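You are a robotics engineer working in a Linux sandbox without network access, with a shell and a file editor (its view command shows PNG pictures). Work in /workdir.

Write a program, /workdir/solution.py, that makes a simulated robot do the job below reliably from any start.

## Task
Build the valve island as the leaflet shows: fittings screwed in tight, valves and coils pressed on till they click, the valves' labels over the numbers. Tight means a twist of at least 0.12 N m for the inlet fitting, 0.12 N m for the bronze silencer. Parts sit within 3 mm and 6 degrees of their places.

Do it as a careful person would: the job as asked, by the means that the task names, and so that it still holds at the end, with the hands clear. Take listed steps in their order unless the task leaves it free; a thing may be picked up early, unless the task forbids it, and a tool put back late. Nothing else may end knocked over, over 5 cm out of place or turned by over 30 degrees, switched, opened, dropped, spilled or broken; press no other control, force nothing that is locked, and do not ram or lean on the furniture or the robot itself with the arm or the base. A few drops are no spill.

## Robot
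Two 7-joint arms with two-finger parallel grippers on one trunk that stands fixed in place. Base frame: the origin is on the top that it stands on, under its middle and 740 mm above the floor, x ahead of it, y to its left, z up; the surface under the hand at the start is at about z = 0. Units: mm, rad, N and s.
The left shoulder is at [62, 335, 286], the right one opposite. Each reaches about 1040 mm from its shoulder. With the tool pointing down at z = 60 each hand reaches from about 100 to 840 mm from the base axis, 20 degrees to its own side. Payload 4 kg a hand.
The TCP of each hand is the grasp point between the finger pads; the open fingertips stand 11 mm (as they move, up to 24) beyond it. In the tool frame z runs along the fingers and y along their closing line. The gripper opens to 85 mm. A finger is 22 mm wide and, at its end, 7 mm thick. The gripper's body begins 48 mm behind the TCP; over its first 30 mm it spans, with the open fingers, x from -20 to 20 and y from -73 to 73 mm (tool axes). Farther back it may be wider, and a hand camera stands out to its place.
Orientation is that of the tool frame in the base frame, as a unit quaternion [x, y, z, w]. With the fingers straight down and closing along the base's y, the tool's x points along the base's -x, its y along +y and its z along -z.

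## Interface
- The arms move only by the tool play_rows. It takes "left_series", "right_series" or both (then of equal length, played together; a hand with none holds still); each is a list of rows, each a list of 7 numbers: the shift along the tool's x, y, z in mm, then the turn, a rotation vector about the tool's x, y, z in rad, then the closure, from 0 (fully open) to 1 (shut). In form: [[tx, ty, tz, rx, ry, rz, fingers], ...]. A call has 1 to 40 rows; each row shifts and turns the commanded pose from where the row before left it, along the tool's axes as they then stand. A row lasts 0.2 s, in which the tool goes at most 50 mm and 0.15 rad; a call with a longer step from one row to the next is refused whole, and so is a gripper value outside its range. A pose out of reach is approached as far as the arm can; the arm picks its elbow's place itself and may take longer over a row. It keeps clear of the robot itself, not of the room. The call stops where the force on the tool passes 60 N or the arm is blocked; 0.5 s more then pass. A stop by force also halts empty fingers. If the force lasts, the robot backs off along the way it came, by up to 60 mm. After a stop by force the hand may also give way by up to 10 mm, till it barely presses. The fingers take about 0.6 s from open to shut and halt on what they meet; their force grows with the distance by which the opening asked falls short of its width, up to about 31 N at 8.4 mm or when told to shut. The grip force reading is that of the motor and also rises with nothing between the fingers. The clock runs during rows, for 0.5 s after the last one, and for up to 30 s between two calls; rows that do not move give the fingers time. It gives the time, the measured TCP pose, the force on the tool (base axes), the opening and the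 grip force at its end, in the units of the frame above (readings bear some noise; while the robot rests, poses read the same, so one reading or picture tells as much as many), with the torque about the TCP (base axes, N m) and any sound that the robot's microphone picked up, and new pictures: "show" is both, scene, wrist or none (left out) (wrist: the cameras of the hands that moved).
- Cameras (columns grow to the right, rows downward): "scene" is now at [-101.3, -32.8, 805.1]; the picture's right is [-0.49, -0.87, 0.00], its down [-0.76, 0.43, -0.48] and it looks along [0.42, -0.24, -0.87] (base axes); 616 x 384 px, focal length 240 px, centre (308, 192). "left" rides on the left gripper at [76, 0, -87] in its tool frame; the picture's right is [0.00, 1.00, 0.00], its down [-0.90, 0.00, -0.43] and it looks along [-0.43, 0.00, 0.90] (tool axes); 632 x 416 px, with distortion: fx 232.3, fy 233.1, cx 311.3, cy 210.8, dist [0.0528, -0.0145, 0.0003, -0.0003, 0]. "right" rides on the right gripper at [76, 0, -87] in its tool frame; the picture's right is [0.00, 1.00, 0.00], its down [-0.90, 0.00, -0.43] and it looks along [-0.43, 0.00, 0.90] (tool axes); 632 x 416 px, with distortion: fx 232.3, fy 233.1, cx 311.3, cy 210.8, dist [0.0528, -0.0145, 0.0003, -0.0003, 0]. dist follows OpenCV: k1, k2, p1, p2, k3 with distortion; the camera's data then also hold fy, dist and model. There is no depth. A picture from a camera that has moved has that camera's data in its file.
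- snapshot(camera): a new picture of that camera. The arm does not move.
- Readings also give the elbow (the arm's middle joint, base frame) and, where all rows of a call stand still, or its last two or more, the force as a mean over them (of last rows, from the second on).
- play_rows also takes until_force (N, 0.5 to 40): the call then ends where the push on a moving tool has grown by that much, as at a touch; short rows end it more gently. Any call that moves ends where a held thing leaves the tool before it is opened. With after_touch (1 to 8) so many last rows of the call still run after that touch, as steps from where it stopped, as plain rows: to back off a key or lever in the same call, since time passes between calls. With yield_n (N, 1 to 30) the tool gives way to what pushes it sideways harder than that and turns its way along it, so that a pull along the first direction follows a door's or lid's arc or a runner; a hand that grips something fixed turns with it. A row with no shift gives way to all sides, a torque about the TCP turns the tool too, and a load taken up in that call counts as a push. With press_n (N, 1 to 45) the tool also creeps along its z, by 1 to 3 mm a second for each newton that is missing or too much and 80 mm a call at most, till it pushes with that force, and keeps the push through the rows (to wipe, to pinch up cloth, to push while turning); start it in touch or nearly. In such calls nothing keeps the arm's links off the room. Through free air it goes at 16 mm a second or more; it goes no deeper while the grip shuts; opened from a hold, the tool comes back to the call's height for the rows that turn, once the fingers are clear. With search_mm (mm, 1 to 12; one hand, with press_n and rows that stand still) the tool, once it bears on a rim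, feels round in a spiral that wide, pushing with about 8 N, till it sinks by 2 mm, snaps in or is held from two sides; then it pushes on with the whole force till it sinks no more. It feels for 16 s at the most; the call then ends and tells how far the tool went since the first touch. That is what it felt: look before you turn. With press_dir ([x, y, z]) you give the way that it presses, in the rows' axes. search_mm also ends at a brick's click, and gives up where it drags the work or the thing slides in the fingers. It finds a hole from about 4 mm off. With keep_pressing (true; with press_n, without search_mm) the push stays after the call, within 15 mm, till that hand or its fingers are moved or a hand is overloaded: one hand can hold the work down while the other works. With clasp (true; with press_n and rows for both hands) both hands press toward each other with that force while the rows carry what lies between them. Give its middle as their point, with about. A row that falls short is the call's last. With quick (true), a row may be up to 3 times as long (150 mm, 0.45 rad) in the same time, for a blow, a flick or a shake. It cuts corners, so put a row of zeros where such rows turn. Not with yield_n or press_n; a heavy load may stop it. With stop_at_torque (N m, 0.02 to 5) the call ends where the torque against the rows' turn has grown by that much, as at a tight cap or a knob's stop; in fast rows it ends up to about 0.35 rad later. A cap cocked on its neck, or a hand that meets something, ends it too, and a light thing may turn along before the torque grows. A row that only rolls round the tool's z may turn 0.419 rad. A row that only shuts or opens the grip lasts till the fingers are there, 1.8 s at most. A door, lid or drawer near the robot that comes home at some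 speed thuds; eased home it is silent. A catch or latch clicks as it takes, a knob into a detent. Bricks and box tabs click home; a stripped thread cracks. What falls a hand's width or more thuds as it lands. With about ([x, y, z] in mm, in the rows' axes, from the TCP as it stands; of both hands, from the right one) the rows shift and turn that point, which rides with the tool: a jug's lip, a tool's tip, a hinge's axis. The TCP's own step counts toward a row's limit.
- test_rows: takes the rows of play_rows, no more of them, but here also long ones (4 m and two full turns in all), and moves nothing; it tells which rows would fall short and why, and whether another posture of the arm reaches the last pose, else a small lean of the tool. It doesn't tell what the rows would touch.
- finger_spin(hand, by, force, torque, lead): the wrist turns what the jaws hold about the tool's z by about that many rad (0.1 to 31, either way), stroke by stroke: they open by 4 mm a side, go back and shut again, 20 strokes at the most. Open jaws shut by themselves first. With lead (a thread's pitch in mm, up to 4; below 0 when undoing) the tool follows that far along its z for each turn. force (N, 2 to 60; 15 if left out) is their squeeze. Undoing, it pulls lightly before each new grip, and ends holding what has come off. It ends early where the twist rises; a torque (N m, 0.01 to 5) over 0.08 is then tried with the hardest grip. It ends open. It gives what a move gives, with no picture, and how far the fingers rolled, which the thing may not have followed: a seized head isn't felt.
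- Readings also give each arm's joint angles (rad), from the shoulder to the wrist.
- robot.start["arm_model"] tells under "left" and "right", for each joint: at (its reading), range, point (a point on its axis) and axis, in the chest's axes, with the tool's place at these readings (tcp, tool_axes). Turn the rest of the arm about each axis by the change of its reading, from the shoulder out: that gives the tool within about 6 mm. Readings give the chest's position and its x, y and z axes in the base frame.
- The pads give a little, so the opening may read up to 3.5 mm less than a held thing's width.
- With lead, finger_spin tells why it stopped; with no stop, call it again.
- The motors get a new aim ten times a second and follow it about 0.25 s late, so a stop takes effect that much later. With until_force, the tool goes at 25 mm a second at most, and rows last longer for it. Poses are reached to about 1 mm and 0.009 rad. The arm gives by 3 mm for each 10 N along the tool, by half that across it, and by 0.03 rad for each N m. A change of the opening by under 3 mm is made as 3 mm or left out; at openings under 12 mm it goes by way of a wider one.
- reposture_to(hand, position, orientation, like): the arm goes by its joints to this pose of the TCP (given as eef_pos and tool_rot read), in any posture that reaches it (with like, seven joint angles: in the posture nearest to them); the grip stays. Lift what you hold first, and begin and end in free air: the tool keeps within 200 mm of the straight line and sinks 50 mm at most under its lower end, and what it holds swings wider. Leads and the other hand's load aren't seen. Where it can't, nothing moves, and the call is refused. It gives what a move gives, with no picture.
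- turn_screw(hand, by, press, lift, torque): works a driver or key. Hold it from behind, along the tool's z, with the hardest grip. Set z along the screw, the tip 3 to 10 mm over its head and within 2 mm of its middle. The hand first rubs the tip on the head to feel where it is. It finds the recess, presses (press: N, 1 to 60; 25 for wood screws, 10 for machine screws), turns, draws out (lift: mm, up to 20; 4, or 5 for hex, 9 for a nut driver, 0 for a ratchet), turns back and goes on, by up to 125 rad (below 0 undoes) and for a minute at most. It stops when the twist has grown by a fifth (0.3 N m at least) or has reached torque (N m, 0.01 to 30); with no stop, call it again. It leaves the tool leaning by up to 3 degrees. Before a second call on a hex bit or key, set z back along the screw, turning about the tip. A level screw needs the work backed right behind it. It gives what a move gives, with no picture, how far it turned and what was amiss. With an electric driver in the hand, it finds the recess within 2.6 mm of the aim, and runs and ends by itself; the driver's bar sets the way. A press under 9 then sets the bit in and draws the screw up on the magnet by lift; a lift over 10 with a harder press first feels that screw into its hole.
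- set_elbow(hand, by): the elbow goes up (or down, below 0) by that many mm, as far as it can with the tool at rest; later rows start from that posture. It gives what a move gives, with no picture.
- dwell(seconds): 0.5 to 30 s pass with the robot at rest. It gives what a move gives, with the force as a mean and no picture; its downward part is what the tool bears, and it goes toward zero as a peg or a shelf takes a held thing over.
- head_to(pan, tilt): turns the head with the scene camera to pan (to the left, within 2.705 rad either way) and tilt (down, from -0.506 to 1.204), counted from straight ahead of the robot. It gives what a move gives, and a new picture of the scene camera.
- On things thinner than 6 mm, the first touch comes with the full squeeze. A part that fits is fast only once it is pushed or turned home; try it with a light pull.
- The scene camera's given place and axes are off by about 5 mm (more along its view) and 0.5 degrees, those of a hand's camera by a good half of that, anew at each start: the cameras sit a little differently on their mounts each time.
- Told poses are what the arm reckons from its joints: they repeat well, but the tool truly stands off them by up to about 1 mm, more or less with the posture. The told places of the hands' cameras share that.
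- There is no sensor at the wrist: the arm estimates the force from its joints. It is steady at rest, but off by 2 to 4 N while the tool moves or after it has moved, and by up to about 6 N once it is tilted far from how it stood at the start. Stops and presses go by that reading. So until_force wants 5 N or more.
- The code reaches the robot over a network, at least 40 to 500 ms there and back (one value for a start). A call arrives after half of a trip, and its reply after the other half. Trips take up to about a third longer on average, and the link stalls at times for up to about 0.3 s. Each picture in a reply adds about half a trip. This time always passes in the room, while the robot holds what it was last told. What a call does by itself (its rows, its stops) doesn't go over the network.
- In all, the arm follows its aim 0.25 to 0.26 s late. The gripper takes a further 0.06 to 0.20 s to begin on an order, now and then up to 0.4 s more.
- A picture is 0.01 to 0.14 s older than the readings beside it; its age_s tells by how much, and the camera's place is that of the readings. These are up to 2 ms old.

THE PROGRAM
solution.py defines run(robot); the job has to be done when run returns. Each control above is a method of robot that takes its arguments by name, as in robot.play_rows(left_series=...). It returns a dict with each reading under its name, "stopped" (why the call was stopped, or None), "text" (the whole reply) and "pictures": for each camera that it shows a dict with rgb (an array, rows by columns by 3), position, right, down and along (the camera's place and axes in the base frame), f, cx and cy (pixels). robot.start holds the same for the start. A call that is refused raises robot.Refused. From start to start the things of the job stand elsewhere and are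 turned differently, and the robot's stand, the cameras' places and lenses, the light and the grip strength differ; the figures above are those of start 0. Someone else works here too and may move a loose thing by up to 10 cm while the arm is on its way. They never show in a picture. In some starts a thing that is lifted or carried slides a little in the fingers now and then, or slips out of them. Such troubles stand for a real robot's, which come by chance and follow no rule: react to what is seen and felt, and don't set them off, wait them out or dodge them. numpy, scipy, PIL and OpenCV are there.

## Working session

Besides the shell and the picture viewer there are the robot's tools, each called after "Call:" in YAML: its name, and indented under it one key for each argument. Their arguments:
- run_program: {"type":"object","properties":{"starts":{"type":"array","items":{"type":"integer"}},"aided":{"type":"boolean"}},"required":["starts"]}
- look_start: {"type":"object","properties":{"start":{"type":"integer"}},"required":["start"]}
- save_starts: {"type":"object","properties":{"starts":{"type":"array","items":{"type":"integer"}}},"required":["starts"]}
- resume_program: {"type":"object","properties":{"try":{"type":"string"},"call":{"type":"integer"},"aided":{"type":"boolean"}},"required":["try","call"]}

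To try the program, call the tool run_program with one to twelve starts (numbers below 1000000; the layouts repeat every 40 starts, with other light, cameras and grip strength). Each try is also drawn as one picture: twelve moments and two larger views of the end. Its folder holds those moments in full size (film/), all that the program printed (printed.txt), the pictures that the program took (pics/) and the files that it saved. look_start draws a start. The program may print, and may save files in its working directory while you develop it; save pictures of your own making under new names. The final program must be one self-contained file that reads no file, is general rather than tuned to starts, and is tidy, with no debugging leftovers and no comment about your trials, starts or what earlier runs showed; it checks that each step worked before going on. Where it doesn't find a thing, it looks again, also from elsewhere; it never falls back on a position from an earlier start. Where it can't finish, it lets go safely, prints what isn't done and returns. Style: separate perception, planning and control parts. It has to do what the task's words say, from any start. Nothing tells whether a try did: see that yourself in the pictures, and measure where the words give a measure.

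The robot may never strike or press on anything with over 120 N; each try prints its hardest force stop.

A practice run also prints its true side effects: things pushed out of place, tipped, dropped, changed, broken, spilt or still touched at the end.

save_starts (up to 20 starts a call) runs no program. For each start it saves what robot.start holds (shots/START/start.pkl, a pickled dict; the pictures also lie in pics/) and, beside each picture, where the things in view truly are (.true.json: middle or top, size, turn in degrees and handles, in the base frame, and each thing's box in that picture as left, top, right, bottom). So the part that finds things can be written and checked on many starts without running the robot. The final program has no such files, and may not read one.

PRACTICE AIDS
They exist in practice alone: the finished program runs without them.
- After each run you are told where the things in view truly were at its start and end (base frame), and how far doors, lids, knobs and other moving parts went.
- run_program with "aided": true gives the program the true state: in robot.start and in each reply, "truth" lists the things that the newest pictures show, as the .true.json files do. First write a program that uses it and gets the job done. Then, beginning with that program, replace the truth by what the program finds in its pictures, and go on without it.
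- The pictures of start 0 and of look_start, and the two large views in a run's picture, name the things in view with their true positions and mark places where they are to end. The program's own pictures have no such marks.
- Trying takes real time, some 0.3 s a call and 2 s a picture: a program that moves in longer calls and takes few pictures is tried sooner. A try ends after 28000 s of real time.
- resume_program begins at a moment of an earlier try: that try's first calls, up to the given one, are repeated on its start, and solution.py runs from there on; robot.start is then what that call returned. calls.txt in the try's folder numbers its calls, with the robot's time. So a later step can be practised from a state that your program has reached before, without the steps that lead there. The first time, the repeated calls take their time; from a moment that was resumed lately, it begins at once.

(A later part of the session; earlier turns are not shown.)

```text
truly, at the end (base frame, mm): red valve middle [265.0, 165.0, 54.0], turned -90.0 degrees; white valve middle [265.0, 127.0, 54.0], turned -90.0 degrees; blue valve middle [265.0, 89.0, 54.0], turned -90.0 degrees; yellow valve middle [265.0, 51.0, 54.0], turned -90.0 degrees; green valve middle [265.0, 13.0, 54.0], turned -90.0 degrees; orange valve middle [265.0, -25.0, 54.0], turned -90.0 degrees; solenoid coil middle [292.0, -25.0, 67.0], turned 75.0 degrees; solenoid coil middle [292.0, 89.0, 67.0], turned 104.0 degrees; solenoid coil middle [238.0, 165.0, 67.0], turned -134.0 degrees; solenoid coil middle [292.0, 51.0, 67.0], turned 152.0 degrees; solenoid coil middle [292.0, 127.0, 67.0], turned 6.0 degrees; solenoid coil middle [292.0, 13.0, 67.0], turned -46.0 degrees; solenoid coil middle [238.0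, 89.0, 67.0], turned -112.0 degrees; solenoid coil middle [292.0, 166.0, 67.0], turned 169.0 degrees; solenoid coil middle [238.0, -25.0, 67.0], turned 48.0 degrees; inlet fitting middle [265.0, 213.0, 40.0], turned -33.0 degrees
The inlet fitting is fitted.
The silencer 1 is fitted.
The silencer 2 is fitted.
The red valve at station 1 is fitted.
The white valve at station 2 is fitted.
The blue valve at station 3 is fitted.
Setback: the right hand fell short: stopped in row 7 (right hand): the held thing left the tool; the commanded pose is now the measured one
The yellow valve at station 4 is fitted.
The green valve at station 5 is fitted.
The orange valve at station 6 is fitted.
The rear coil at station 1 is fitted.
The front coil at station 1 is fitted.
The rear coil at station 2 is fitted.
Setback: the left arm did not reach its posture: stopped (left hand): the held thing left the tool; the commanded pose is now the measured one
Setback: the fingers missed the coil
The rear coil at station 3 is fitted.
The front coil at station 3 is fitted.
The rear coil at station 4 is fitted.
The rear coil at station 5 is fitted.
The rear coil at station 6 is fitted.
The front coil at station 6 is fitted.
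The valve island is built.

start 7025: the program ran to its end; ended at 1810 s after 742 calls; force stops 0; side effects: none; picture: runs/048_start7025/film.png
truly, at the start (base frame, mm): red valve middle [114.0, -5.0, 10.0], turned -85.0 degrees; white valve middle [310.0, 216.0, 10.0], turned 98.0 degrees; blue valve middle [156.0, 306.0, 10.0], turned 157.0 degrees; yellow valve middle [307.0, 89.0, 10.0], turned -172.0 degrees; green valve middle [72.0, 144.0, 10.0], turned 125.0 degrees; orange valve middle [395.0, -69.0, 10.0], turned 97.0 degrees; solenoid coil middle [322.0, -143.0, 11.0], turned 18.0 degrees; solenoid coil middle [139.0, -338.0, 11.0], turned -97.0 degrees; solenoid coil middle [241.0, -398.0, 11.0], turned -61.0 degrees; solenoid coil middle [191.0, -88.0, 11.0], turned 178.0 degrees; solenoid coil middle [376.0, -151.0, 11.0], turned 90.0 degrees; solenoid coil middle [234.0, -553.0, 11.0], turned 15.0 degrees; solenoid coil middle [112.0, -174.0, 11.0], turned 45.0 degrees; solenoid coil middle [436.0, -221.0, 11.0], turned 154.0 degrees; inlet fitting middle [149.0, -271.0, 12.0], turned -95.0 degrees; bronze silencer middle [334.0, -245.0, 11.0], turned -57.0 degrees
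truly, at the end (base frame, mm): red valve middle [265.0, -35.0, 54.0], turned -90.0 degrees; white valve middle [265.0, -73.0, 54.0], turned -90.0 degrees; blue valve middle [265.0, -111.0, 54.0], turned -90.0 degrees; yellow valve middle [265.0, -148.0, 54.0], turned -90.0 degrees; green valve middle [265.0, -187.0, 54.0], turned -90.0 degrees; orange valve middle [265.0, -225.0, 54.0], turned -90.0 degrees; solenoid coil middle [292.0, -35.0, 67.0], turned 78.0 degrees; solenoid coil middle [292.0, -148.0, 67.0], turned -38.0 degrees; solenoid coil middle [292.0, -187.0, 67.0], turned -60.0 degrees; solenoid coil middle [238.0, -35.0, 67.0], turned 179.0 degrees; solenoid coil middle [292.0, -73.0, 67.0], turned 120.0 degrees; solenoid coil middle [238.0, -225.0, 67.0], turned -146.0 degrees; solenoid coil middle [292.0, -225.0, 67.0], turned 105.0 degrees; solenoid coil middle [292.0, -111.0, 67.0], turned 75.0 degrees; solenoid coil middle [238.0, -111.0, 67.0], turned 94.0 degrees; inlet fitting middle [265.0, 13.0, 40.0], turned -58.0 degrees
Setback: the inlet fitting wants another grasp
Setback: the inlet fitting is not where it was
The inlet fitting is fitted.
The silencer 1 is fitted.
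The silencer 2 is fitted.
The red valve at station 1 is fitted.
The white valve at station 2 is fitted.
The blue valve at station 3 is fitted.
The yellow valve at station 4 is fitted.
The green valve at station 5 is fitted.
The orange valve at station 6 is fitted.
The rear coil at station 1 is fitted.
The front coil at station 1 is fitted.
The rear coil at station 2 is fitted.
The rear coil at station 3 is fitted.
The front coil at station 3 is fitted.
The rear coil at station 4 is fitted.
The rear coil at station 5 is fitted.
The rear coil at station 6 is fitted.
The front coil at station 6 is fitted.
The valve island is built.

start 7027: the program ran to its end; ended at 1776 s after 753 calls; force stops 0; side effects: none; picture: runs/048_start7027/film.png
truly, at the start (base frame, mm): red valve middle [386.0, 29.0, 10.0], turned 0.0 degrees; white valve middle [201.0, 204.0, 10.0], turned 117.0 degrees; blue valve middle [164.0, -52.0, 10.0], turned -124.0 degrees; yellow valve middle [160.0, 341.0, 10.0], turned 115.0 degrees; green valve middle [457.0, 259.0, 10.0], turned 25.0 degrees; orange valve middle [61.0, 168.0, 10.0], turned -106.0 degrees; solenoid coil middle [215.0, -443.0, 11.0], turned 102.0 degrees; solenoid coil middle [305.0, -391.0, 11.0], turned -28.0 degrees; solenoid coil middle [409.0, -154.0, 11.0], turned -15.0 degrees; solenoid coil middle [104.0, -186.0, 11.0], turned 120.0 degrees; solenoid coil middle [183.0, -375.0, 11.0], turned -132.0 degrees; solenoid coil middle [359.0, -334.0, 11.0], turned 133.0 degrees; solenoid coil middle [431.0, -73.0, 11.0], turned -4.0 degrees; solenoid coil middle [211.0, -212.0, 11.0], turned -106.0 degrees; solenoid coil middle [338.0, -229.0, 11.0], turned 69.0 degrees; inlet fitting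 middle [259.0, -293.0, 12.0], turned -90.0 degrees
truly, at the end (base frame, mm): red valve middle [265.0, 65.0, 54.0], turned -90.0 degrees; white valve middle [265.0, 27.0, 54.0], turned -90.0 degrees; blue valve middle [265.0, -11.0, 54.0], turned -90.0 degrees; yellow valve middle [265.0, -49.0, 54.0], turned -90.0 degrees; green valve middle [265.0, -87.0, 54.0], turned -90.0 degrees; orange valve middle [265.0, -125.0, 54.0], turned -90.0 degrees; solenoid coil middle [238.0, -125.0, 67.0], turned 72.0 degrees; solenoid coil middle [292.0, -87.0, 67.0], turned -58.0 degrees; solenoid coil middle [292.0, -11.0, 67.0], turned 18.0 degrees; solenoid coil middle [238.0, -11.0, 67.0], turned 148.0 degrees; solenoid coil middle [292.0, -125.0, 67.0], turned -129.0 degrees; solenoid coil middle [292.0, -49.0, 67.0], turned 103.0 degrees; solenoid coil middle [238.0, 65.0, 67.0], turned 26.0 degrees; solenoid coil middle [292.0, 27.0, 67.0], turned -46.0 degrees; solenoid coil middle [292.0, 65.0, 67.0], turned 39.0 degrees; inlet fitting middle [265.0, 113.0, 40.0], turned 179.0 degrees
Setback: the fingers missed the inlet fitting
The inlet fitting is fitted.
The silencer 1 is fitted.
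The silencer 2 is fitted.
The red valve at station 1 is fitted.
The white valve at station 2 is fitted.
The blue valve at station 3 is fitted.
The yellow valve at station 4 is fitted.
The green valve at station 5 is fitted.
The orange valve at station 6 is fitted.
The rear coil at station 1 is fitted.
The front coil at station 1 is fitted.
The rear coil at station 2 is fitted.
The rear coil at station 3 is fitted.
The front coil at station 3 is fitted.
The rear coil at station 4 is fitted.
The rear coil at station 5 is fitted.
The rear coil at station 6 is fitted.
The front coil at station 6 is fitted.
The valve island is built.

start 7028: the program ran to its end; ended at 1859 s after 820 calls; force stops 0; side effects: none; picture: runs/048_start7028/film.png
truly, at the start (base frame, mm): red valve middle [411.0, 307.0, 10.0], turned 145.0 degrees; white valve middle [165.0, 419.0, 10.0], turned 8.0 degrees; blue valve middle [426.0, 188.0, 10.0], turned 33.0 degrees; yellow valve middle [133.0, 193.0, 10.0], turned -171.0 degrees; green valve middle [498.0, 541.0, 10.0], turned -104.0 degrees; orange valve middle [309.0, 474.0, 10.0], turned -151.0 degrees; solenoid coil middle [120.0, -142.0, 11.0], turned 7.0 degrees; solenoid coil middle [116.0, 108.0, 11.0], turned 22.0 degrees; solenoid coil middle [349.0, 31.0, 11.0], turned 96.0 degrees; solenoid coil middle [295.0, -136.0, 11.0], turned 42.0 degrees; solenoid coil middle [311.0, -312.0, 11.0], turned 50.0 degrees; solenoid coil middle [202.0, -25.0, 11.0], turned 56.0 degrees; solenoid coil middle [418.0, -310.0, 11.0], turned 87.0 degrees; solenoid coil middle [134.0, -243.0, 11.0], turned -123.0 degrees; solenoid coil middle [212.0, -316.0, 11.0], turned 105.0 degrees; inlet fitting middle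 [135.0, 19.0, 12.0], turned 179.0 degrees
truly, at the end (base frame, mm): red valve middle [265.0, 215.0, 54.0], turned -90.0 degrees; white valve middle [265.0, 177.0, 54.0], turned -90.0 degrees; blue valve middle [265.0, 139.0, 54.0], turned -90.0 degrees; yellow valve middle [265.0, 101.0, 54.0], turned -90.0 degrees; green valve middle [265.0, 63.0, 54.0], turned -90.0 degrees; orange valve middle [265.0, 25.0, 54.0], turned -90.0 degrees; solenoid coil middle [238.0, 139.0, 67.0], turned 96.0 degrees; solenoid coil middle [238.0, 215.0, 67.0], turned 50.0 degrees; solenoid coil middle [292.0, 215.0, 67.0], turned 125.0 degrees; solenoid coil middle [292.0, 139.0, 67.0], turned 94.0 degrees; solenoid coil middle [292.0, 63.0, 67.0], turned 110.0 degrees; solenoid coil middle [292.0, 177.0, 67.0], turned 119.0 degrees; solenoid coil middle [238.0, 25.0, 67.0], turned 27.0 degrees; solenoid coil middle [292.0, 101.0, 67.0], turned 157.0 degrees; solenoid coil middle [292.0, 25.0, 67.0], turned 104.0 degrees; inlet fitting middle [265.0, 263.0, 40.0], turned -33.0 degrees
Setback: the left hand fell short: stopped in row 11 (left hand): the held thing left the tool; the commanded pose is now the measured one
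Setback: the right hand fell short: stopped in row 12 (right hand): the held thing left the tool; the commanded pose is now the measured one
The inlet fitting is fitted.
Setback: the right arm did not reach its posture: stopped (right hand): the held thing left the tool; the commanded pose is now the measured one
The silencer 1 is fitted.
The silencer 2 is fitted.
Setback: the right arm did not reach its posture: stopped (right hand): the held thing left the tool; the commanded pose is now the measured one
The red valve at station 1 is fitted.
Setback: the left hand fell short: stopped in row 6 (left hand): the held thing left the tool; the commanded pose is now the measured one
The white valve at station 2 is fitted.
Setback: the left arm did not reach its posture: stopped (left hand): the held thing left the tool; the commanded pose is now the measured one
The blue valve at station 3 is fitted.
The yellow valve at station 4 is fitted.
The green valve at station 5 is fitted.
Setback: the right hand fell short: stopped in row 11 (right hand): the held thing left the tool; the commanded pose is now the measured one
The orange valve at station 6 is fitted.
The rear coil at station 1 is fitted.
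The front coil at station 1 is fitted.
The rear coil at station 2 is fitted.
Setback: the fingers missed the coil
The rear coil at station 3 is fitted.
The front coil at station 3 is fitted.
The rear coil at station 4 is fitted.
The rear coil at station 5 is fitted.
The rear coil at station 6 is fitted.
The front coil at station 6 is fitted.
The valve island is built.

start 7030: the program ran to its end; ended at 1918 s after 780 calls; force stops 0; side effects: none; picture: runs/048_start7030/film.png
truly, at the start (base frame, mm): red valve middle [200.0, 424.0, 10.0], turned -145.0 degrees; white valve middle [320.0, 532.0, 10.0], turned -1.0 degrees; blue valve middle [391.0, 217.0, 10.0], turned 102.0 degrees; yellow valve middle [375.0, 320.0, 10.0], turned -147.0 degrees; green valve middle [171.0, 265.0, 10.0], turned 75.0 degrees; orange valve middle [113.0, 539.0, 10.0], turned 3.0 degrees; solenoid coil middle [606.0, -43.0, 11.0], turned -111.0 degrees; solenoid coil middle [111.0, 56.0, 11.0], turned 52.0 degrees; solenoid coil middle [273.0, -258.0, 11.0], turned 102.0 degrees; solenoid coil middle [335.0, -123.0, 11.0], turned 58.0 degrees; solenoid coil middle [169.0, 96.0, 11.0], turned 180.0 degrees; solenoid coil middle [427.0, 11.0, 11.0], turned 105.0 degrees; solenoid coil middle [272.0, -46.0, 11.0], turned 90.0 degrees; solenoid coil middle [349.0, 132.0, 11.0], turned 23.0 degrees; solenoid coil middle [98.0, -243.0, 11.0], turned 149.0 degrees; inlet fitting middle [469.0, -180.0, 12.0], turned 35.0 degrees
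truly, at the end (base frame, mm): red valve middle [265.0, 265.0, 54.0], turned -90.0 degrees; white valve middle [265.0, 227.0, 54.0], turned -90.0 degrees; blue valve middle [265.0, 189.0, 54.0], turned -90.0 degrees; yellow valve middle [265.0, 151.0, 54.0], turned -90.0 degrees; green valve middle [265.0, 113.0, 54.0], turned -90.0 degrees; orange valve middle [265.0, 75.0, 54.0], turned -90.0 degrees; solenoid coil middle [292.0, 113.0, 67.0], turned -52.0 degrees; solenoid coil middle [292.0, 227.0, 67.0], turned 22.0 degrees; solenoid coil middle [292.0, 151.0, 67.0], turned 159.0 degrees; solenoid coil middle [238.0, 75.0, 67.0], turned -171.0 degrees; solenoid coil middle [292.0, 265.0, 67.0], turned -149.0 degrees; solenoid coil middle [292.0, 189.0, 67.0], turned 135.0 degrees; solenoid coil middle [238.0, 189.0, 67.0], turned 119.0 degrees; solenoid coil middle [238.0, 265.0, 67.0], turned -36.0 degrees; solenoid coil middle [292.0, 75.0, 67.0], turned 168.0 degrees; inlet fitting middle [265.0, 313.0, 40.0], turned -151.0 degrees
Setback: the inlet fitting wants another grasp
The inlet fitting is fitted.
Setback: the silencer did not get down to its place
The silencer 1 is fitted.
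The silencer 2 is fitted.
The red valve at station 1 is fitted.
The white valve at station 2 is fitted.
The blue valve at station 3 is fitted.
The yellow valve at station 4 is fitted.
Setback: the green valve is not where it was
The green valve at station 5 is fitted.
The orange valve at station 6 is fitted.
The rear coil at station 1 is fitted.
Setback: the left hand fell short: stopped in row 10 (left hand): the held thing left the tool; the commanded pose is now the measured one
The front coil at station 1 is fitted.
The rear coil at station 2 is fitted.
The rear coil at station 3 is fitted.
The front coil at station 3 is fitted.
Setback: the left arm did not reach its posture: stopped (left hand): the held thing left the tool; the commanded pose is now the measured one
The rear coil at station 4 is fitted.
The rear coil at station 5 is fitted.
Setback: the left arm did not reach its posture: stopped (left hand): the held thing left the tool; the commanded pose is now the measured one
The rear coil at station 6 is fitted.
The front coil at station 6 is fitted.
The valve island is built.

start 7031: the program ran to its end; ended at 1764 s after 670 calls; force stops 0; side effects: none; picture: runs/048_start7031/film.png
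truly, at the start (base frame, mm): red valve middle [553.0, 315.0, 10.0], turned 123.0 degrees; white valve middle [405.0, 90.0, 10.0], turned 28.0 degrees; blue valve middle [174.0, 4.0, 10.0], turned 41.0 degrees; yellow valve middle [192.0, 146.0, 10.0], turned 65.0 degrees; green valve middle [443.0, 216.0, 10.0], turned -168.0 degrees; orange valve middle [248.0, 324.0, 10.0], turned -60.0 degrees; solenoid coil middle [390.0, -130.0, 11.0], turned 12.0 degrees; solenoid coil middle [212.0, -344.0, 11.0], turned 120.0 degrees; solenoid coil middle [275.0, -289.0, 11.0], turned 109.0 degrees; solenoid coil middle [373.0, -295.0, 11.0], turned 24.0 degrees; solenoid coil middle [141.0, -299.0, 11.0], turned 86.0 degrees; solenoid coil middle [516.0, -422.0, 11.0], turned -102.0 degrees; solenoid coil middle [376.0, -173.0, 11.0], turned 11.0 degrees; solenoid coil middle [133.0, -229.0, 11.0], turned -128.0 degrees; solenoid coil middle [325.0, -47.0, 11.0], turned 62.0 degrees; inlet fitting middle [395.0, 22.0, 12.0], turned -177.0 degrees
truly, at the end (base frame, mm): red valve middle [265.0, 65.0, 54.0], turned -90.0 degrees; white valve middle [265.0, 27.0, 54.0], turned -90.0 degrees; blue valve middle [265.0, -11.0, 54.0], turned -90.0 degrees; yellow valve middle [265.0, -49.0, 54.0], turned -90.0 degrees; green valve middle [265.0, -87.0, 54.0], turned -90.0 degrees; orange valve middle [265.0, -125.0, 54.0], turned -90.0 degrees; solenoid coil middle [238.0, 65.0, 67.0], turned 41.0 degrees; solenoid coil middle [292.0, -125.0, 67.0], turned 180.0 degrees; solenoid coil middle [238.0, -11.0, 67.0], turned 79.0 degrees; solenoid coil middle [292.0, -87.0, 67.0], turned 24.0 degrees; solenoid coil middle [292.0, -49.0, 67.0], turned 116.0 degrees; solenoid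 coil middle [238.0, -125.0, 67.0], turned -12.0 degrees; solenoid coil middle [292.0, 27.0, 67.0], turned 11.0 degrees; solenoid coil middle [292.0, -11.0, 67.0], turned -98.0 degrees; solenoid coil middle [292.0, 65.0, 67.0], turned 63.0 degrees; inlet fitting middle [265.0, 113.0, 40.0], turned -30.0 degrees
Setback: the inlet fitting wants another grasp
The inlet fitting is fitted.
The silencer 1 is fitted.
The silencer 2 is fitted.
The red valve at station 1 is fitted.
The white valve at station 2 is fitted.
The blue valve at station 3 is fitted.
The yellow valve at station 4 is fitted.
The green valve at station 5 is fitted.
The orange valve at station 6 is fitted.
The rear coil at station 1 is fitted.
The front coil at station 1 is fitted.
The rear coil at station 2 is fitted.
The rear coil at station 3 is fitted.
The front coil at station 3 is fitted.
The rear coil at station 4 is fitted.
The rear coil at station 5 is fitted.
The rear coil at station 6 is fitted.
The front coil at station 6 is fitted.
The valve island is built.

start 7032: the program ran to its end; ended at 1881 s after 813 calls; force stops 0; side effects: none; picture: runs/048_start7032/film.png
truly, at the start (base frame, mm): red valve middle [247.0, 398.0, 10.0], turned -173.0 degrees; white valve middle [467.0, 476.0, 10.0], turned 85.0 degrees; blue valve middle [365.0, 181.0, 10.0], turned -70.0 degrees; green valve middle [278.0, 607.0, 10.0], turned 20.0 degrees; orange valve middle [374.0, 400.0, 10.0], turned -17.0 degrees; solenoid coil middle [433.0, 24.0, 11.0], turned -119.0 degrees; solenoid coil middle [440.0, 209.0, 11.0], turned -135.0 degrees; solenoid coil middle [376.0, -51.0, 11.0], turned 91.0 degrees; solenoid coil middle [332.0, -48.0, 11.0], turned -132.0 degrees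; solenoid coil middle [448.0, -251.0, 11.0], turned 91.0 degrees; solenoid coil middle [150.0, -137.0, 11.0], turned 109.0 degrees; solenoid coil middle [218.0, -68.0, 11.0], turned 65.0 degrees; solenoid coil middle [203.0, 30.0, 11.0], turned 30.0 degrees; solenoid coil middle [171.0, 179.0, 11.0], turned 111.0 degrees; inlet fitting middle [373.0, 57.0, 12.0], turned -68.0 degrees; bronze silencer middle [126.0, 42.0, 11.0], turned 160.0 degrees
truly, at the end (base frame, mm): red valve middle [265.0, 265.0, 54.0], turned -90.0 degrees; white valve middle [265.0, 227.0, 54.0], turned -90.0 degrees; blue valve middle [265.0, 189.0, 54.0], turned -90.0 degrees; yellow valve middle [265.0, 151.0, 54.0], turned -90.0 degrees; green valve middle [265.0, 113.0, 54.0], turned -90.0 degrees; orange valve middle [265.0, 75.0, 54.0], turned -90.0 degrees; solenoid coil middle [292.0, 189.0, 67.0], turned -118.0 degrees; solenoid coil middle [238.0, 265.0, 67.0], turned -74.0 degrees; solenoid coil middle [292.0, 113.0, 67.0], turned 91.0 degrees; solenoid coil middle [238.0, 189.0, 67.0], turned -131.0 degrees; solenoid coil middle [238.0, 75.0, 67.0], turned 152.0 degrees; solenoid coil middle [292.0, 75.0, 67.0], turned 139.0 degrees; solenoid coil middle [292.0, 151.0, 67.0], turned 95.0 degrees; solenoid coil middle [292.0, 265.0, 67.0], turned -178.0 degrees; solenoid coil middle [292.0, 227.0, 67.0], turned 50.0 degrees; inlet fitting middle [265.0, 313.0, 40.0], turned 154.0 degrees
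Setback: the right hand fell short: stopped in row 8 (right hand): the held thing left the tool; the commanded pose is now the measured one
The inlet fitting is fitted.
The silencer 1 is fitted.
Setback: the right arm did not reach its posture: stopped (right hand): the held thing left the tool; the commanded pose is now the measured one
Setback: the silencer wants another grasp
Setback: the right hand fell short: stopped in row 14 (right hand): the held thing left the tool; the commanded pose is now the measured one
The silencer 2 is fitted.
The red valve at station 1 is fitted.
The white valve at station 2 is fitted.
The blue valve at station 3 is fitted.
Setback: the left hand fell short: stopped in row 7 (left hand): the held thing left the tool; the commanded pose is now the measured one
Setback: the fingers missed the yellow valve
Setback: the left hand fell short: stopped in row 6 (left hand): the held thing left the tool; the commanded pose is now the measured one
The yellow valve at station 4 is fitted.
Setback: the left arm did not reach its posture: stopped (left hand): the held thing left the tool; the commanded pose is now the measured one
Setback: the fingers missed the green valve
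The green valve at station 5 is fitted.
The orange valve at station 6 is fitted.
The rear coil at station 1 is fitted.
The front coil at station 1 is fitted.
The rear coil at station 2 is fitted.
The rear coil at station 3 is fitted.
The front coil at station 3 is fitted.
The rear coil at station 4 is fitted.
The rear coil at station 5 is fitted.
The rear coil at station 6 is fitted.
The front coil at station 6 is fitted.
The valve island is built.

start 7033: the program ran to its end; ended at 1720 s after 726 calls; force stops 0; side effects: none; picture: runs/048_start7033/film.png
truly, at the start (base frame, mm): red valve middle [71.0, 192.0, 10.0], turned 29.0 degrees; white valve middle [338.0, 329.0, 10.0], turned -74.0 degrees; blue valve middle [351.0, 182.0, 10.0], turned 98.0 degrees; yellow valve middle [474.0, 374.0, 10.0], turned 168.0 degrees; green valve middle [480.0, 506.0, 10.0], turned -18.0 degrees; orange valve middle [453.0, 219.0, 10.0], turned -42.0 degrees; solenoid coil middle [256.0, -107.0, 11.0], turned -178.0 degrees; solenoid coil middle [328.0, -90.0, 11.0], turned -117.0 degrees; solenoid coil middle [130.0, -251.0, 11.0], turned 103.0 degrees; solenoid coil middle [423.0, -261.0, 11.0], turned 143.0 degrees; solenoid coil middle [202.0, -143.0, 11.0], turned 82.0 degrees; solenoid coil middle [303.0, -168.0, 11.0], turned -39.0 degrees; solenoid coil middle [339.0, 93.0, 11.0], turned -29.0 degrees; solenoid coil middle [462.0, 4.0, 11.0], turned 85.0 degrees; solenoid coil middle [351.0, 30.0, 11.0], turned 144.0 degrees; inlet fitting middle [418.0, 27.0, 12.0], turned 115.0 degrees
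truly, at the end (base frame, mm): red valve middle [265.0, 265.0, 54.0], turned -90.0 degrees; white valve middle [265.0, 227.0, 54.0], turned -90.0 degrees; blue valve middle [265.0, 189.0, 54.0], turned -90.0 degrees; yellow valve middle [265.0, 151.0, 54.0], turned -90.0 degrees; green valve middle [265.0, 113.0, 54.0], turned -90.0 degrees; orange valve middle [265.0, 75.0, 54.0], turned -90.0 degrees; solenoid coil middle [238.0, 189.0, 67.0], turned -87.0 degrees; solenoid coil middle [292.0, 189.0, 67.0], turned -57.0 degrees; solenoid coil middle [238.0, 75.0, 67.0], turned 72.0 degrees; solenoid coil middle [292.0, 75.0, 67.0], turned 172.0 degrees; solenoid coil middle [292.0, 151.0, 67.0], turned 143.0 degrees; solenoid coil middle [292.0, 113.0, 67.0], turned -17.0 degrees; solenoid coil middle [292.0, 265.0, 67.0], turned -62.0 degrees; solenoid coil middle [292.0, 227.0, 67.0], turned 175.0 degrees; solenoid coil middle [238.0, 265.0, 67.0], turned 175.0 degrees; inlet fitting middle [265.0, 313.0, 40.0], turned 149.0 degrees
The inlet fitting is fitted.
Setback: the right arm did not reach its posture: stopped (right hand): the held thing left the tool; the commanded pose is now the measured one
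The silencer 1 is fitted.
The silencer 2 is fitted.
Setback: the red valve wants another grasp
Setback: the red valve wants another grasp
The red valve at station 1 is fitted.
The white valve at station 2 is fitted.
Setback: the left hand fell short: stopped in row 11 (left hand): the held thing left the tool; the commanded pose is now the measured one
Setback: the blue valve wants another grasp
Setback: the blue valve wants another grasp
Setback: the right hand fell short: stopped in row 14 (right hand): the held thing left the tool; the commanded pose is now the measured one
The blue valve at station 3 is fitted.
The yellow valve at station 4 is fitted.
The green valve at station 5 is fitted.
The orange valve at station 6 is fitted.
The rear coil at station 1 is fitted.
The front coil at station 1 is fitted.
The rear coil at station 2 is fitted.
The rear coil at station 3 is fitted.
The front coil at station 3 is fitted.
The rear coil at station 4 is fitted.
Setback: the coil is not where it was
The rear coil at station 5 is fitted.
The rear coil at station 6 is fitted.
The front coil at station 6 is fitted.
The valve island is built.

start 7034: the program ran to its end; ended at 1861 s after 664 calls; force stops 0; side effects: none; picture: runs/048_start7034/film.png
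truly, at the start (base frame, mm): red valve middle [138.0, 246.0, 10.0], turned -41.0 degrees; white valve middle [332.0, 285.0, 10.0], turned -114.0 degrees; blue valve middle [357.0, -144.0, 10.0], turned -59.0 degrees; yellow valve middle [390.0, 4.0, 10.0], turned 74.0 degrees; green valve middle [407.0, 130.0, 10.0], turned -82.0 degrees; orange valve middle [458.0, 219.0, 10.0], turned -141.0 degrees; solenoid coil middle [190.0, -94.0, 11.0], turned 169.0 degrees; solenoid coil middle [384.0, -462.0, 11.0], turned -177.0 degrees; solenoid coil middle [305.0, -296.0, 11.0], turned 116.0 degrees; solenoid coil middle [170.0, -39.0, 11.0], turned 174.0 degrees; solenoid coil middle [438.0, -195.0, 11.0], turned 160.0 degrees; solenoid coil middle [309.0, -466.0, 11.0], turned 26.0 degrees; solenoid coil middle [490.0, -457.0, 11.0], turned 164.0 degrees; inlet fitting middle [435.0, -87.0, 12.0], turned -172.0 degrees; bronze silencer middle [608.0, -369.0, 11.0], turned -78.0 degrees; bronze silencer middle [308.0, -414.0, 11.0], turned 79.0 degrees
truly, at the end (base frame, mm): red valve middle [265.0, 65.0, 54.0], turned -90.0 degrees; white valve middle [265.0, 27.0, 54.0], turned -90.0 degrees; blue valve middle [265.0, -11.0, 54.0], turned -90.0 degrees; yellow valve middle [265.0, -49.0, 54.0], turned -90.0 degrees; green valve middle [265.0, -87.0, 54.0], turned -90.0 degrees; orange valve middle [265.0, -125.0, 54.0], turned -90.0 degrees; solenoid coil middle [292.0, 65.0, 67.0], turned -160.0 degrees; solenoid coil middle [292.0, -125.0, 67.0], turned -177.0 degrees; solenoid coil middle [292.0, -11.0, 67.0], turned 177.0 degrees; solenoid coil middle [238.0, 65.0, 67.0], turned -156.0 degrees; solenoid coil middle [292.0, 27.0, 67.0], turned -169.0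 degrees; solenoid coil middle [292.0, -49.0, 67.0], turned -173.0 degrees; solenoid coil middle [292.0, -87.0, 67.0], turned 116.0 degrees; solenoid coil middle [238.0, -11.0, 67.0], turned -93.0 degrees; solenoid coil middle [238.0, -125.0, 67.0], turned 106.0 degrees; inlet fitting middle [265.0, 113.0, 40.0], turned 147.0 degrees
The inlet fitting is fitted.
Setback: the silencer wants another grasp
The silencer 1 is fitted.
The silencer 2 is fitted.
The red valve at station 1 is fitted.
The white valve at station 2 is fitted.
The blue valve at station 3 is fitted.
The yellow valve at station 4 is fitted.
The green valve at station 5 is fitted.
The orange valve at station 6 is fitted.
The rear coil at station 1 is fitted.
The front coil at station 1 is fitted.
The rear coil at station 2 is fitted.
The rear coil at station 3 is fitted.
The front coil at station 3 is fitted.
The rear coil at station 4 is fitted.
The rear coil at station 5 is fitted.
The rear coil at station 6 is fitted.
The front coil at station 6 is fitted.
The valve island is built.
```

```bash
cd /workdir && export OMP_NUM_THREADS=1 && timeout 560 python3 tmp/silv.py runs/048_* 2>&1 | tail -14; for d in runs/048_*; do echo "$d drops $(grep -c 'left the tool' $d/printed.txt) setbacks $(grep -c Setback $d/printed.txt)"; done
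```

```text
048_start7021 inlet fitting +0.5 (12) silencer 1 +0.0 (16) silencer 2 +0.0 (19)
048_start7022 inlet fitting +1.0 (14) silencer 1 +0.0 (19) silencer 2 +0.0 (14)
048_start7023 inlet fitting +1.5 (13) silencer 1 +0.0 (18) silencer 2 +0.5 (14)
048_start7024 inlet fitting +0.5 (21) silencer 1 +0.0 (22) silencer 2 +0.5 (19)
048_start7025 inlet fitting +0.5 (17) silencer 1 +0.0 (15) silencer 2 -0.5 (11)
048_start7027 inlet fitting +1.0 (13) silencer 1 -0.5 (18) silencer 2 +0.0 (20)
048_start7028 inlet fitting +0.5 (23) silencer 1 +0.5 (23) silencer 2 +0.5 (23)
048_start7030 inlet fitting +1.0 (5) silencer 1 +0.0 (21) silencer 2 +0.0 (27)
048_start7031 inlet fitting +1.0 (21) silencer 1 +0.5 (16) silencer 2 +0.0 (14)
048_start7032 inlet fitting +0.0 (6) silencer 1 +0.5 (22) silencer 2 +0.0 (21)
048_start7033 inlet fitting +1.5 (8) silencer 1 +0.0 (15) silencer 2 +0.0 (17)
048_start7034 inlet fitting +1.0 (19) silencer 1 +0.5 (20) silencer 2 +0.0 (15)
runs/048_start7021 drops 0 setbacks 3
runs/048_start7022 drops 0 setbacks 2
runs/048_start7023 drops 4 setbacks 6
runs/048_start7024 drops 2 setbacks 3
runs/048_start7025 drops 0 setbacks 2
runs/048_start7027 drops 0 setbacks 1
runs/048_start7028 drops 7 setbacks 8
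runs/048_start7030 drops 3 setbacks 6
runs/048_start7031 drops 0 setbacks 1
runs/048_start7032 drops 6 setbacks 9
runs/048_start7033 drops 3 setbacks 8
runs/048_start7034 drops 0 setbacks 1
```

Call:
run_program:
  starts: [7035,7037,7038,7039]

```text
start 7035: the program ran to its end; ended at 1672 s after 710 calls; force stops 0; side effects: none; picture: runs/049_start7035/film.png
truly, at the start (base frame, mm): red valve middle [446.0, -11.0, 10.0], turned 169.0 degrees; white valve middle [230.0, 157.0, 10.0], turned 167.0 degrees; blue valve middle [130.0, -57.0, 10.0], turned -32.0 degrees; yellow valve middle [409.0, 123.0, 10.0], turned -151.0 degrees; green valve middle [135.0, 91.0, 10.0], turned -90.0 degrees; orange valve middle [234.0, 246.0, 10.0], turned 44.0 degrees; solenoid coil middle [244.0, -333.0, 11.0], turned -178.0 degrees; solenoid coil middle [373.0, -104.0, 11.0], turned -31.0 degrees; solenoid coil middle [72.0, -248.0, 11.0], turned -49.0 degrees; solenoid coil middle [163.0, -199.0, 11.0], turned 18.0 degrees; solenoid coil middle [153.0, -348.0, 11.0], turned -88.0 degrees; solenoid coil middle [350.0, -444.0, 11.0], turned -164.0 degrees; solenoid coil middle [406.0, -211.0, 11.0], turned 165.0 degrees; solenoid coil middle [474.0, -411.0, 11.0], turned -122.0 degrees; inlet fitting middle [383.0, -512.0, 12.0], turned -163.0 degrees; bronze silencer middle [425.0, -575.0, 11.0], turned -130.0 degrees
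truly, at the end (base frame, mm): red valve middle [265.0, -35.0, 54.0], turned -90.0 degrees; white valve middle [265.0, -73.0, 54.0], turned -90.0 degrees; blue valve middle [265.0, -111.0, 54.0], turned -90.0 degrees; yellow valve middle [265.0, -149.0, 54.0], turned -90.0 degrees; green valve middle [265.0, -187.0, 54.0], turned -90.0 degrees; orange valve middle [265.0, -225.0, 54.0], turned -90.0 degrees; solenoid coil middle [292.0, -35.0, 67.0], turned -177.0 degrees; solenoid coil middle [238.0, -225.0, 67.0], turned 38.0 degrees; solenoid coil middle [238.0, -35.0, 67.0], turned -32.0 degrees; solenoid coil middle [238.0, -111.0, 67.0], turned -49.0 degrees; solenoid coil middle [292.0, -73.0, 67.0], turned 78.0 degrees; solenoid coil middle [292.0, -149.0, 67.0], turned -58.0 degrees; solenoid coil middle [292.0, -187.0, 67.0], turned 166.0 degrees; solenoid coil middle [292.0, -111.0, 67.0], turned 166.0 degrees; solenoid coil middle [292.0, -225.0, 67.0], turned -32.0 degrees; inlet fitting middle [265.0, 13.0, 40.0], turned 96.0 degrees
The inlet fitting is fitted.
The silencer 1 is fitted.
The silencer 2 is fitted.
The red valve at station 1 is fitted.
Setback: the white valve wants another grasp
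The white valve at station 2 is fitted.
The blue valve at station 3 is fitted.
The yellow valve at station 4 is fitted.
Setback: the green valve wants another grasp
The green valve at station 5 is fitted.
The orange valve at station 6 is fitted.
The rear coil at station 1 is fitted.
The front coil at station 1 is fitted.
The rear coil at station 2 is fitted.
The rear coil at station 3 is fitted.
The front coil at station 3 is fitted.
The rear coil at station 4 is fitted.
The rear coil at station 5 is fitted.
The rear coil at station 6 is fitted.
The front coil at station 6 is fitted.
The valve island is built.

start 7037: the program ran to its end; ended at 1926 s after 750 calls; force stops 0; side effects: none; picture: runs/049_start7037/film.png
truly, at the start (base frame, mm): red valve middle [90.0, 109.0, 10.0], turned -93.0 degrees; white valve middle [310.0, 352.0, 10.0], turned 107.0 degrees; blue valve middle [319.0, 196.0, 10.0], turned 168.0 degrees; yellow valve middle [332.0, 71.0, 10.0], turned -33.0 degrees; green valve middle [188.0, 250.0, 10.0], turned 145.0 degrees; orange valve middle [462.0, 385.0, 10.0], turned 147.0 degrees; solenoid coil middle [383.0, -101.0, 11.0], turned 113.0 degrees; solenoid coil middle [99.0, -223.0, 11.0], turned -154.0 degrees; solenoid coil middle [333.0, -158.0, 11.0], turned -128.0 degrees; solenoid coil middle [276.0, -145.0, 11.0], turned -10.0 degrees; solenoid coil middle [274.0, -63.0, 11.0], turned 29.0 degrees; solenoid coil middle [239.0, -196.0, 11.0], turned -173.0 degrees; solenoid coil middle [146.0, -111.0, 11.0], turned 112.0 degrees; solenoid coil middle [203.0, -284.0, 11.0], turned 127.0 degrees; solenoid coil middle [26.0, -208.0, 11.0], turned -53.0 degrees; inlet fitting middle [506.0, -398.0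, 12.0], turned 4.0 degrees
truly, at the end (base frame, mm): red valve middle [215.0, 115.0, 54.0], turned -90.0 degrees; white valve middle [215.0, 77.0, 54.0], turned -90.0 degrees; blue valve middle [215.0, 39.0, 54.0], turned -90.0 degrees; yellow valve middle [215.0, 1.0, 54.0], turned -90.0 degrees; green valve middle [215.0, -37.0, 54.0], turned -90.0 degrees; orange valve middle [215.0, -75.0, 54.0], turned -90.0 degrees; solenoid coil middle [242.0, 39.0, 67.0], turned 89.0 degrees; solenoid coil middle [242.0, -37.0, 67.0], turned -34.0 degrees; solenoid coil middle [188.0, 39.0, 67.0], turned -99.0 degrees; solenoid coil middle [242.0, 77.0, 67.0], turned -40.0 degrees; solenoid coil middle [242.0, 116.0, 67.0], turned 62.0 degrees; solenoid coil middle [242.0, 1.0, 67.0], turned -144.0 degrees; solenoid coil middle [188.0, 115.0, 67.0], turned -159.0 degrees; solenoid coil middle [242.0, -75.0, 67.0], turned 157.0 degrees; solenoid coil middle [188.0, -75.0, 67.0], turned -23.0 degrees; inlet fitting middle [215.0, 163.0, 40.0], turned -25.0 degrees
The inlet fitting is fitted.
Setback: the left hand fell short: stopped in row 9 (left hand): the held thing left the tool; the commanded pose is now the measured one
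The silencer 1 is fitted.
The silencer 2 is fitted.
The red valve at station 1 is fitted.
The white valve at station 2 is fitted.
The blue valve at station 3 is fitted.
The yellow valve at station 4 is fitted.
Setback: the green valve wants another grasp
The green valve at station 5 is fitted.
The orange valve at station 6 is fitted.
Setback: the fingers missed the coil
The rear coil at station 1 is fitted.
The front coil at station 1 is fitted.
The rear coil at station 2 is fitted.
The rear coil at station 3 is fitted.
The front coil at station 3 is fitted.
The rear coil at station 4 is fitted.
The rear coil at station 5 is fitted.
The rear coil at station 6 is fitted.
The front coil at station 6 is fitted.
The valve island is built.

start 7038: the program ran to its end; ended at 1968 s after 778 calls; force stops 0; side effects: none; picture: runs/049_start7038/film.png
truly, at the start (base frame, mm): red valve middle [284.0, 351.0, 10.0], turned 69.0 degrees; white valve middle [155.0, 267.0, 10.0], turned 80.0 degrees; blue valve middle [338.0, 218.0, 10.0], turned -43.0 degrees; yellow valve middle [189.0, 452.0, 10.0], turned 172.0 degrees; green valve middle [454.0, 400.0, 10.0], turned 133.0 degrees; orange valve middle [455.0, 199.0, 10.0], turned -82.0 degrees; solenoid coil middle [324.0, 31.0, 11.0], turned -22.0 degrees; solenoid coil middle [67.0, -237.0, 11.0], turned 23.0 degrees; solenoid coil middle [352.0, -221.0, 11.0], turned -144.0 degrees; solenoid coil middle [362.0, -312.0, 11.0], turned 155.0 degrees; solenoid coil middle [310.0, -195.0, 11.0], turned -83.0 degrees; solenoid coil middle [335.0, -268.0, 11.0], turned -111.0 degrees; solenoid coil middle [469.0, -16.0, 11.0], turned -98.0 degrees; solenoid coil middle [259.0, -204.0, 11.0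], turned 139.0 degrees; solenoid coil middle [116.0, -48.0, 11.0], turned 112.0 degrees; inlet fitting middle [391.0, 5.0, 12.0], turned 140.0 degrees
truly, at the end (base frame, mm): red valve middle [265.0, 165.0, 54.0], turned -90.0 degrees; white valve middle [265.0, 127.0, 54.0], turned -90.0 degrees; blue valve middle [265.0, 89.0, 54.0], turned -90.0 degrees; yellow valve middle [265.0, 51.0, 54.0], turned -90.0 degrees; green valve middle [265.0, 14.0, 54.0], turned -90.0 degrees; orange valve middle [265.0, -25.0, 54.0], turned -90.0 degrees; solenoid coil middle [292.0, 165.0, 67.0], turned -22.0 degrees; solenoid coil middle [238.0, -24.0, 67.0], turned -68.0 degrees; solenoid coil middle [292.0, 51.0, 67.0], turned -116.0 degrees; solenoid coil middle [292.0, -25.0, 67.0], turned -175.0 degrees; solenoid coil middle [292.0, 89.0, 67.0], turned -21.0 degrees; solenoid coil middle [292.0, 14.0, 67.0], turned -82.0 degrees; solenoid coil middle [238.0, 165.0, 67.0], turned -99.0 degrees; solenoid coil middle [238.0, 89.0, 67.0], turned 139.0 degrees; solenoid coil middle [292.0, 127.0, 67.0], turned 169.0 degrees; inlet fitting middle [265.0, 213.0, 40.0], turned -180.0 degrees
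The inlet fitting is fitted.
The silencer 1 is fitted.
Setback: the fingers missed the silencer
The silencer 2 is fitted.
The red valve at station 1 is fitted.
The white valve at station 2 is fitted.
The blue valve at station 3 is fitted.
The yellow valve at station 4 is fitted.
The green valve at station 5 is fitted.
The orange valve at station 6 is fitted.
The rear coil at station 1 is fitted.
The front coil at station 1 is fitted.
The rear coil at station 2 is fitted.
The rear coil at station 3 is fitted.
The front coil at station 3 is fitted.
The rear coil at station 4 is fitted.
The rear coil at station 5 is fitted.
The rear coil at station 6 is fitted.
The front coil at station 6 is fitted.
The valve island is built.

start 7039: the program ran to its end; ended at 1991 s after 852 calls; force stops 0; side effects: none; picture: runs/049_start7039/film.png
truly, at the start (base frame, mm): red valve middle [144.0, 232.0, 10.0], turned -127.0 degrees; white valve middle [228.0, 407.0, 10.0], turned 14.0 degrees; blue valve middle [335.0, 339.0, 10.0], turned 26.0 degrees; yellow valve middle [374.0, 203.0, 10.0], turned -146.0 degrees; green valve middle [460.0, 460.0, 10.0], turned -12.0 degrees; orange valve middle [397.0, 263.0, 10.0], turned -137.0 degrees; solenoid coil middle [200.0, -100.0, 11.0], turned 162.0 degrees; solenoid coil middle [241.0, -205.0, 11.0], turned -53.0 degrees; solenoid coil middle [14.0, -187.0, 11.0], turned -7.0 degrees; solenoid coil middle [119.0, 134.0, 11.0], turned 164.0 degrees; solenoid coil middle [164.0, 35.0, 11.0], turned -12.0 degrees; solenoid coil middle [428.0, -32.0, 11.0], turned -139.0 degrees; solenoid coil middle [341.0, 139.0, 11.0], turned 128.0 degrees; solenoid coil middle [509.0, -184.0, 11.0], turned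 92.0 degrees; solenoid coil middle [365.0, 22.0, 11.0], turned 166.0 degrees; inlet fitting middle [149.0, -133.0, 12.0], turned 107.0 degrees
truly, at the end (base frame, mm): red valve middle [265.0, 165.0, 54.0], turned -90.0 degrees; white valve middle [265.0, 127.0, 54.0], turned -90.0 degrees; blue valve middle [265.0, 89.0, 54.0], turned -90.0 degrees; yellow valve middle [265.0, 51.0, 54.0], turned -90.0 degrees; green valve middle [265.0, 13.0, 54.0], turned -90.0 degrees; orange valve middle [265.0, -25.0, 54.0], turned -90.0 degrees; solenoid coil middle [292.0, 165.0, 67.0], turned -108.0 degrees; solenoid coil middle [292.0, 13.0, 67.0], turned 8.0 degrees; solenoid coil middle [238.0, -25.0, 67.0], turned -7.0 degrees; solenoid coil middle [292.0, 127.0, 67.0], turned 105.0 degrees; solenoid coil middle [238.0, 89.0, 67.0], turned -12.0 degrees; solenoid coil middle [292.0, 51.0, 67.0], turned 49.0 degrees; solenoid coil middle [238.0, 165.0, 67.0], turned 128.0 degrees; solenoid coil middle [292.0, -25.0, 67.0], turned 120.0 degrees; solenoid coil middle [292.0, 89.0, 67.0], turned 165.0 degrees; inlet fitting middle [265.0, 213.0, 40.0], turned -48.0 degrees
Setback: the right hand fell short: stopped in row 12 (right hand): the held thing left the tool; the commanded pose is now the measured one
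The inlet fitting is fitted.
Setback: the right hand fell short: stopped in row 3 (right hand): the held thing left the tool; the commanded pose is now the measured one
Setback: the right arm did not reach its posture: stopped (right hand): the held thing left the tool; the commanded pose is now the measured one
The silencer 1 is fitted.
The silencer 2 is fitted.
Setback: the right hand fell short: stopped in row 14 (right hand): the held thing left the tool; the commanded pose is now the measured one
The red valve at station 1 is fitted.
Setback: the left hand fell short: stopped in row 3 (left hand): the held thing left the tool; the commanded pose is now the measured one
The white valve at station 2 is fitted.
The blue valve at station 3 is fitted.
The yellow valve at station 4 is fitted.
The green valve at station 5 is fitted.
Setback: the orange valve wants another grasp
Setback: the left hand fell short: stopped in row 9 (left hand): the held thing left the tool; the commanded pose is now the measured one
The orange valve at station 6 is fitted.
Setback: the left hand fell short: stopped in row 13 (left hand): the held thing left the tool; the commanded pose is now the measured one
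The rear coil at station 1 is fitted.
The front coil at station 1 is fitted.
The rear coil at station 2 is fitted.
The rear coil at station 3 is fitted.
The front coil at station 3 is fitted.
The rear coil at station 4 is fitted.
The rear coil at station 5 is fitted.
The rear coil at station 6 is fitted.
The front coil at station 6 is fitted.
The valve island is built.
```

```bash
cd /workdir && md5sum solution.py runs/046_start7000/solution.py runs/049_start7039/solution.py && export OMP_NUM_THREADS=1 && timeout 500 python3 tmp/silv.py runs/049_* 2>&1 | tail -6
echo "tries: $(ls -d runs/04[6-9]_* | wc -l)"
echo "built: $(grep -l 'The valve island is built.' runs/04[6-9]_*/printed.txt | wc -l)"
echo "drops: $(cat runs/04[6-9]_*/printed.txt | grep -c 'left the tool') in $(grep -l 'left the tool' runs/04[6-9]_*/printed.txt | wc -l) tries"
echo "missed: $(cat runs/04[6-9]_*/printed.txt | grep -c 'fingers missed') in $(grep -l 'fingers missed' runs/04[6-9]_*/printed.txt | wc -l) tries"
cat runs/04[6-9]_*/printed.txt | grep Setback | grep -v 'left the tool' | sed -E 's/(red|white|blue|yellow|green|orange) valve|coil|silencer|inlet fitting/PART/' | sort | uniq -c | sort -rn
```

```text
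9c428aaccf820b8aefadc4a2eb07a8d6  solution.py
9c428aaccf820b8aefadc4a2eb07a8d6  runs/046_start7000/solution.py
9c428aaccf820b8aefadc4a2eb07a8d6  runs/049_start7039/solution.py
049_start7035 inlet fitting +0.5 (15) silencer 1 +0.0 (16) silencer 2 +0.0 (8)
049_start7037 inlet fitting +0.5 (16) silencer 1 +0.5 (21) silencer 2 +0.0 (15)
049_start7038 inlet fitting +0.5 (18) silencer 1 -1.0 (17) silencer 2 -0.5 (11)
049_start7039 inlet fitting +0.0 (11) silencer 1 -0.5 (18) silencer 2 -0.5 (19)
tries: 40
built: 40
drops: 64 in 15 tries
missed: 20 in 16 tries
     36 Setback: the PART wants another grasp
     20 Setback: the fingers missed the PART
      6 Setback: the PART is not where it was
      3 Setback: the fingers did not get down to the PART
      3 Setback: the PART did not get down to its place
      1 Setback: the right hand fell short: out of reach
      1 Setback: the left hand fell short: out of reach
      1 Setback: the PART is not tight yet
```

View /workdir/runs/049_start7039/film.png

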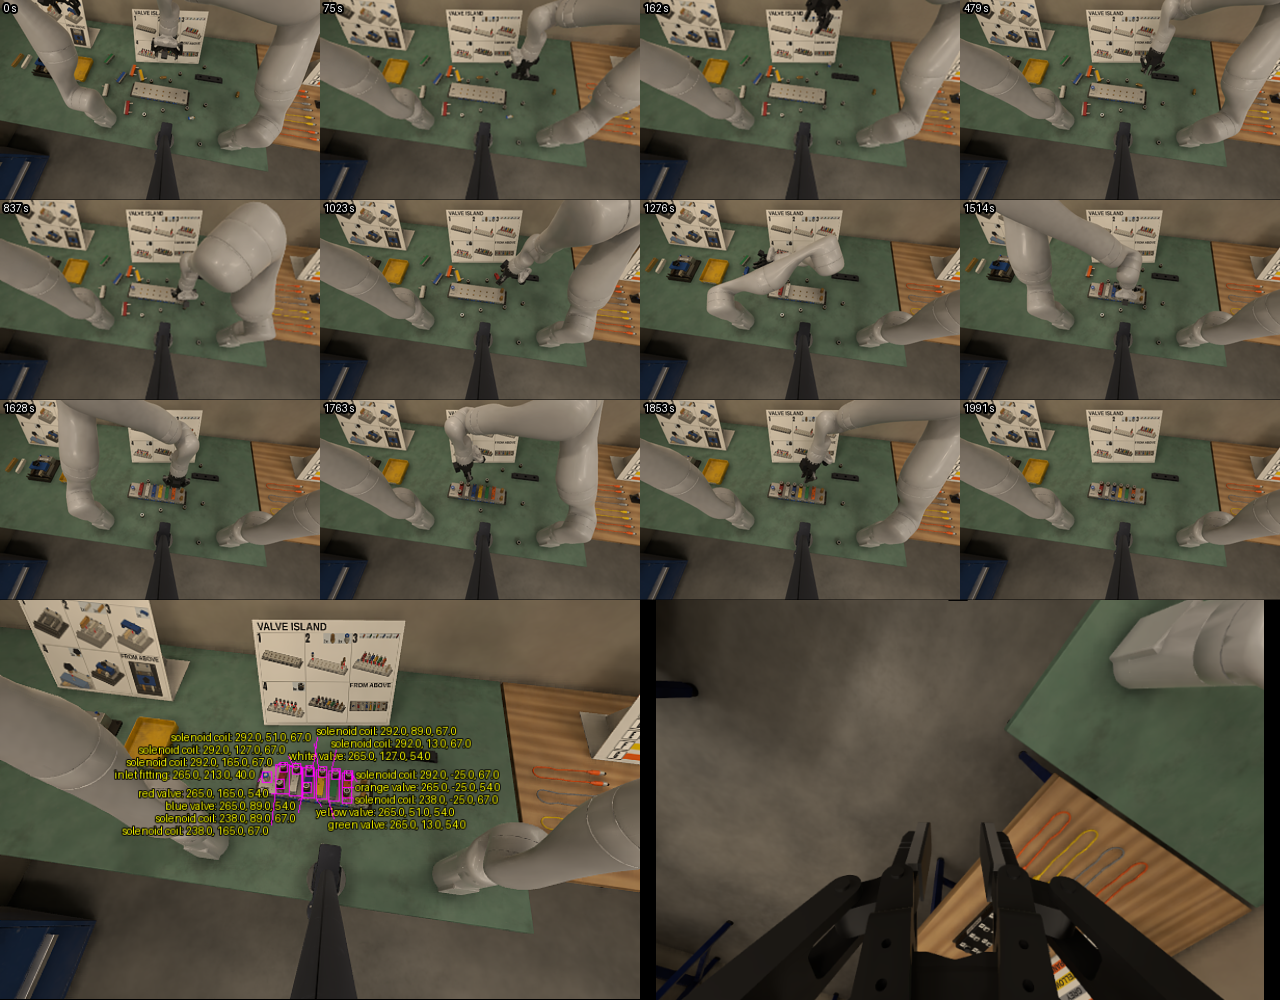

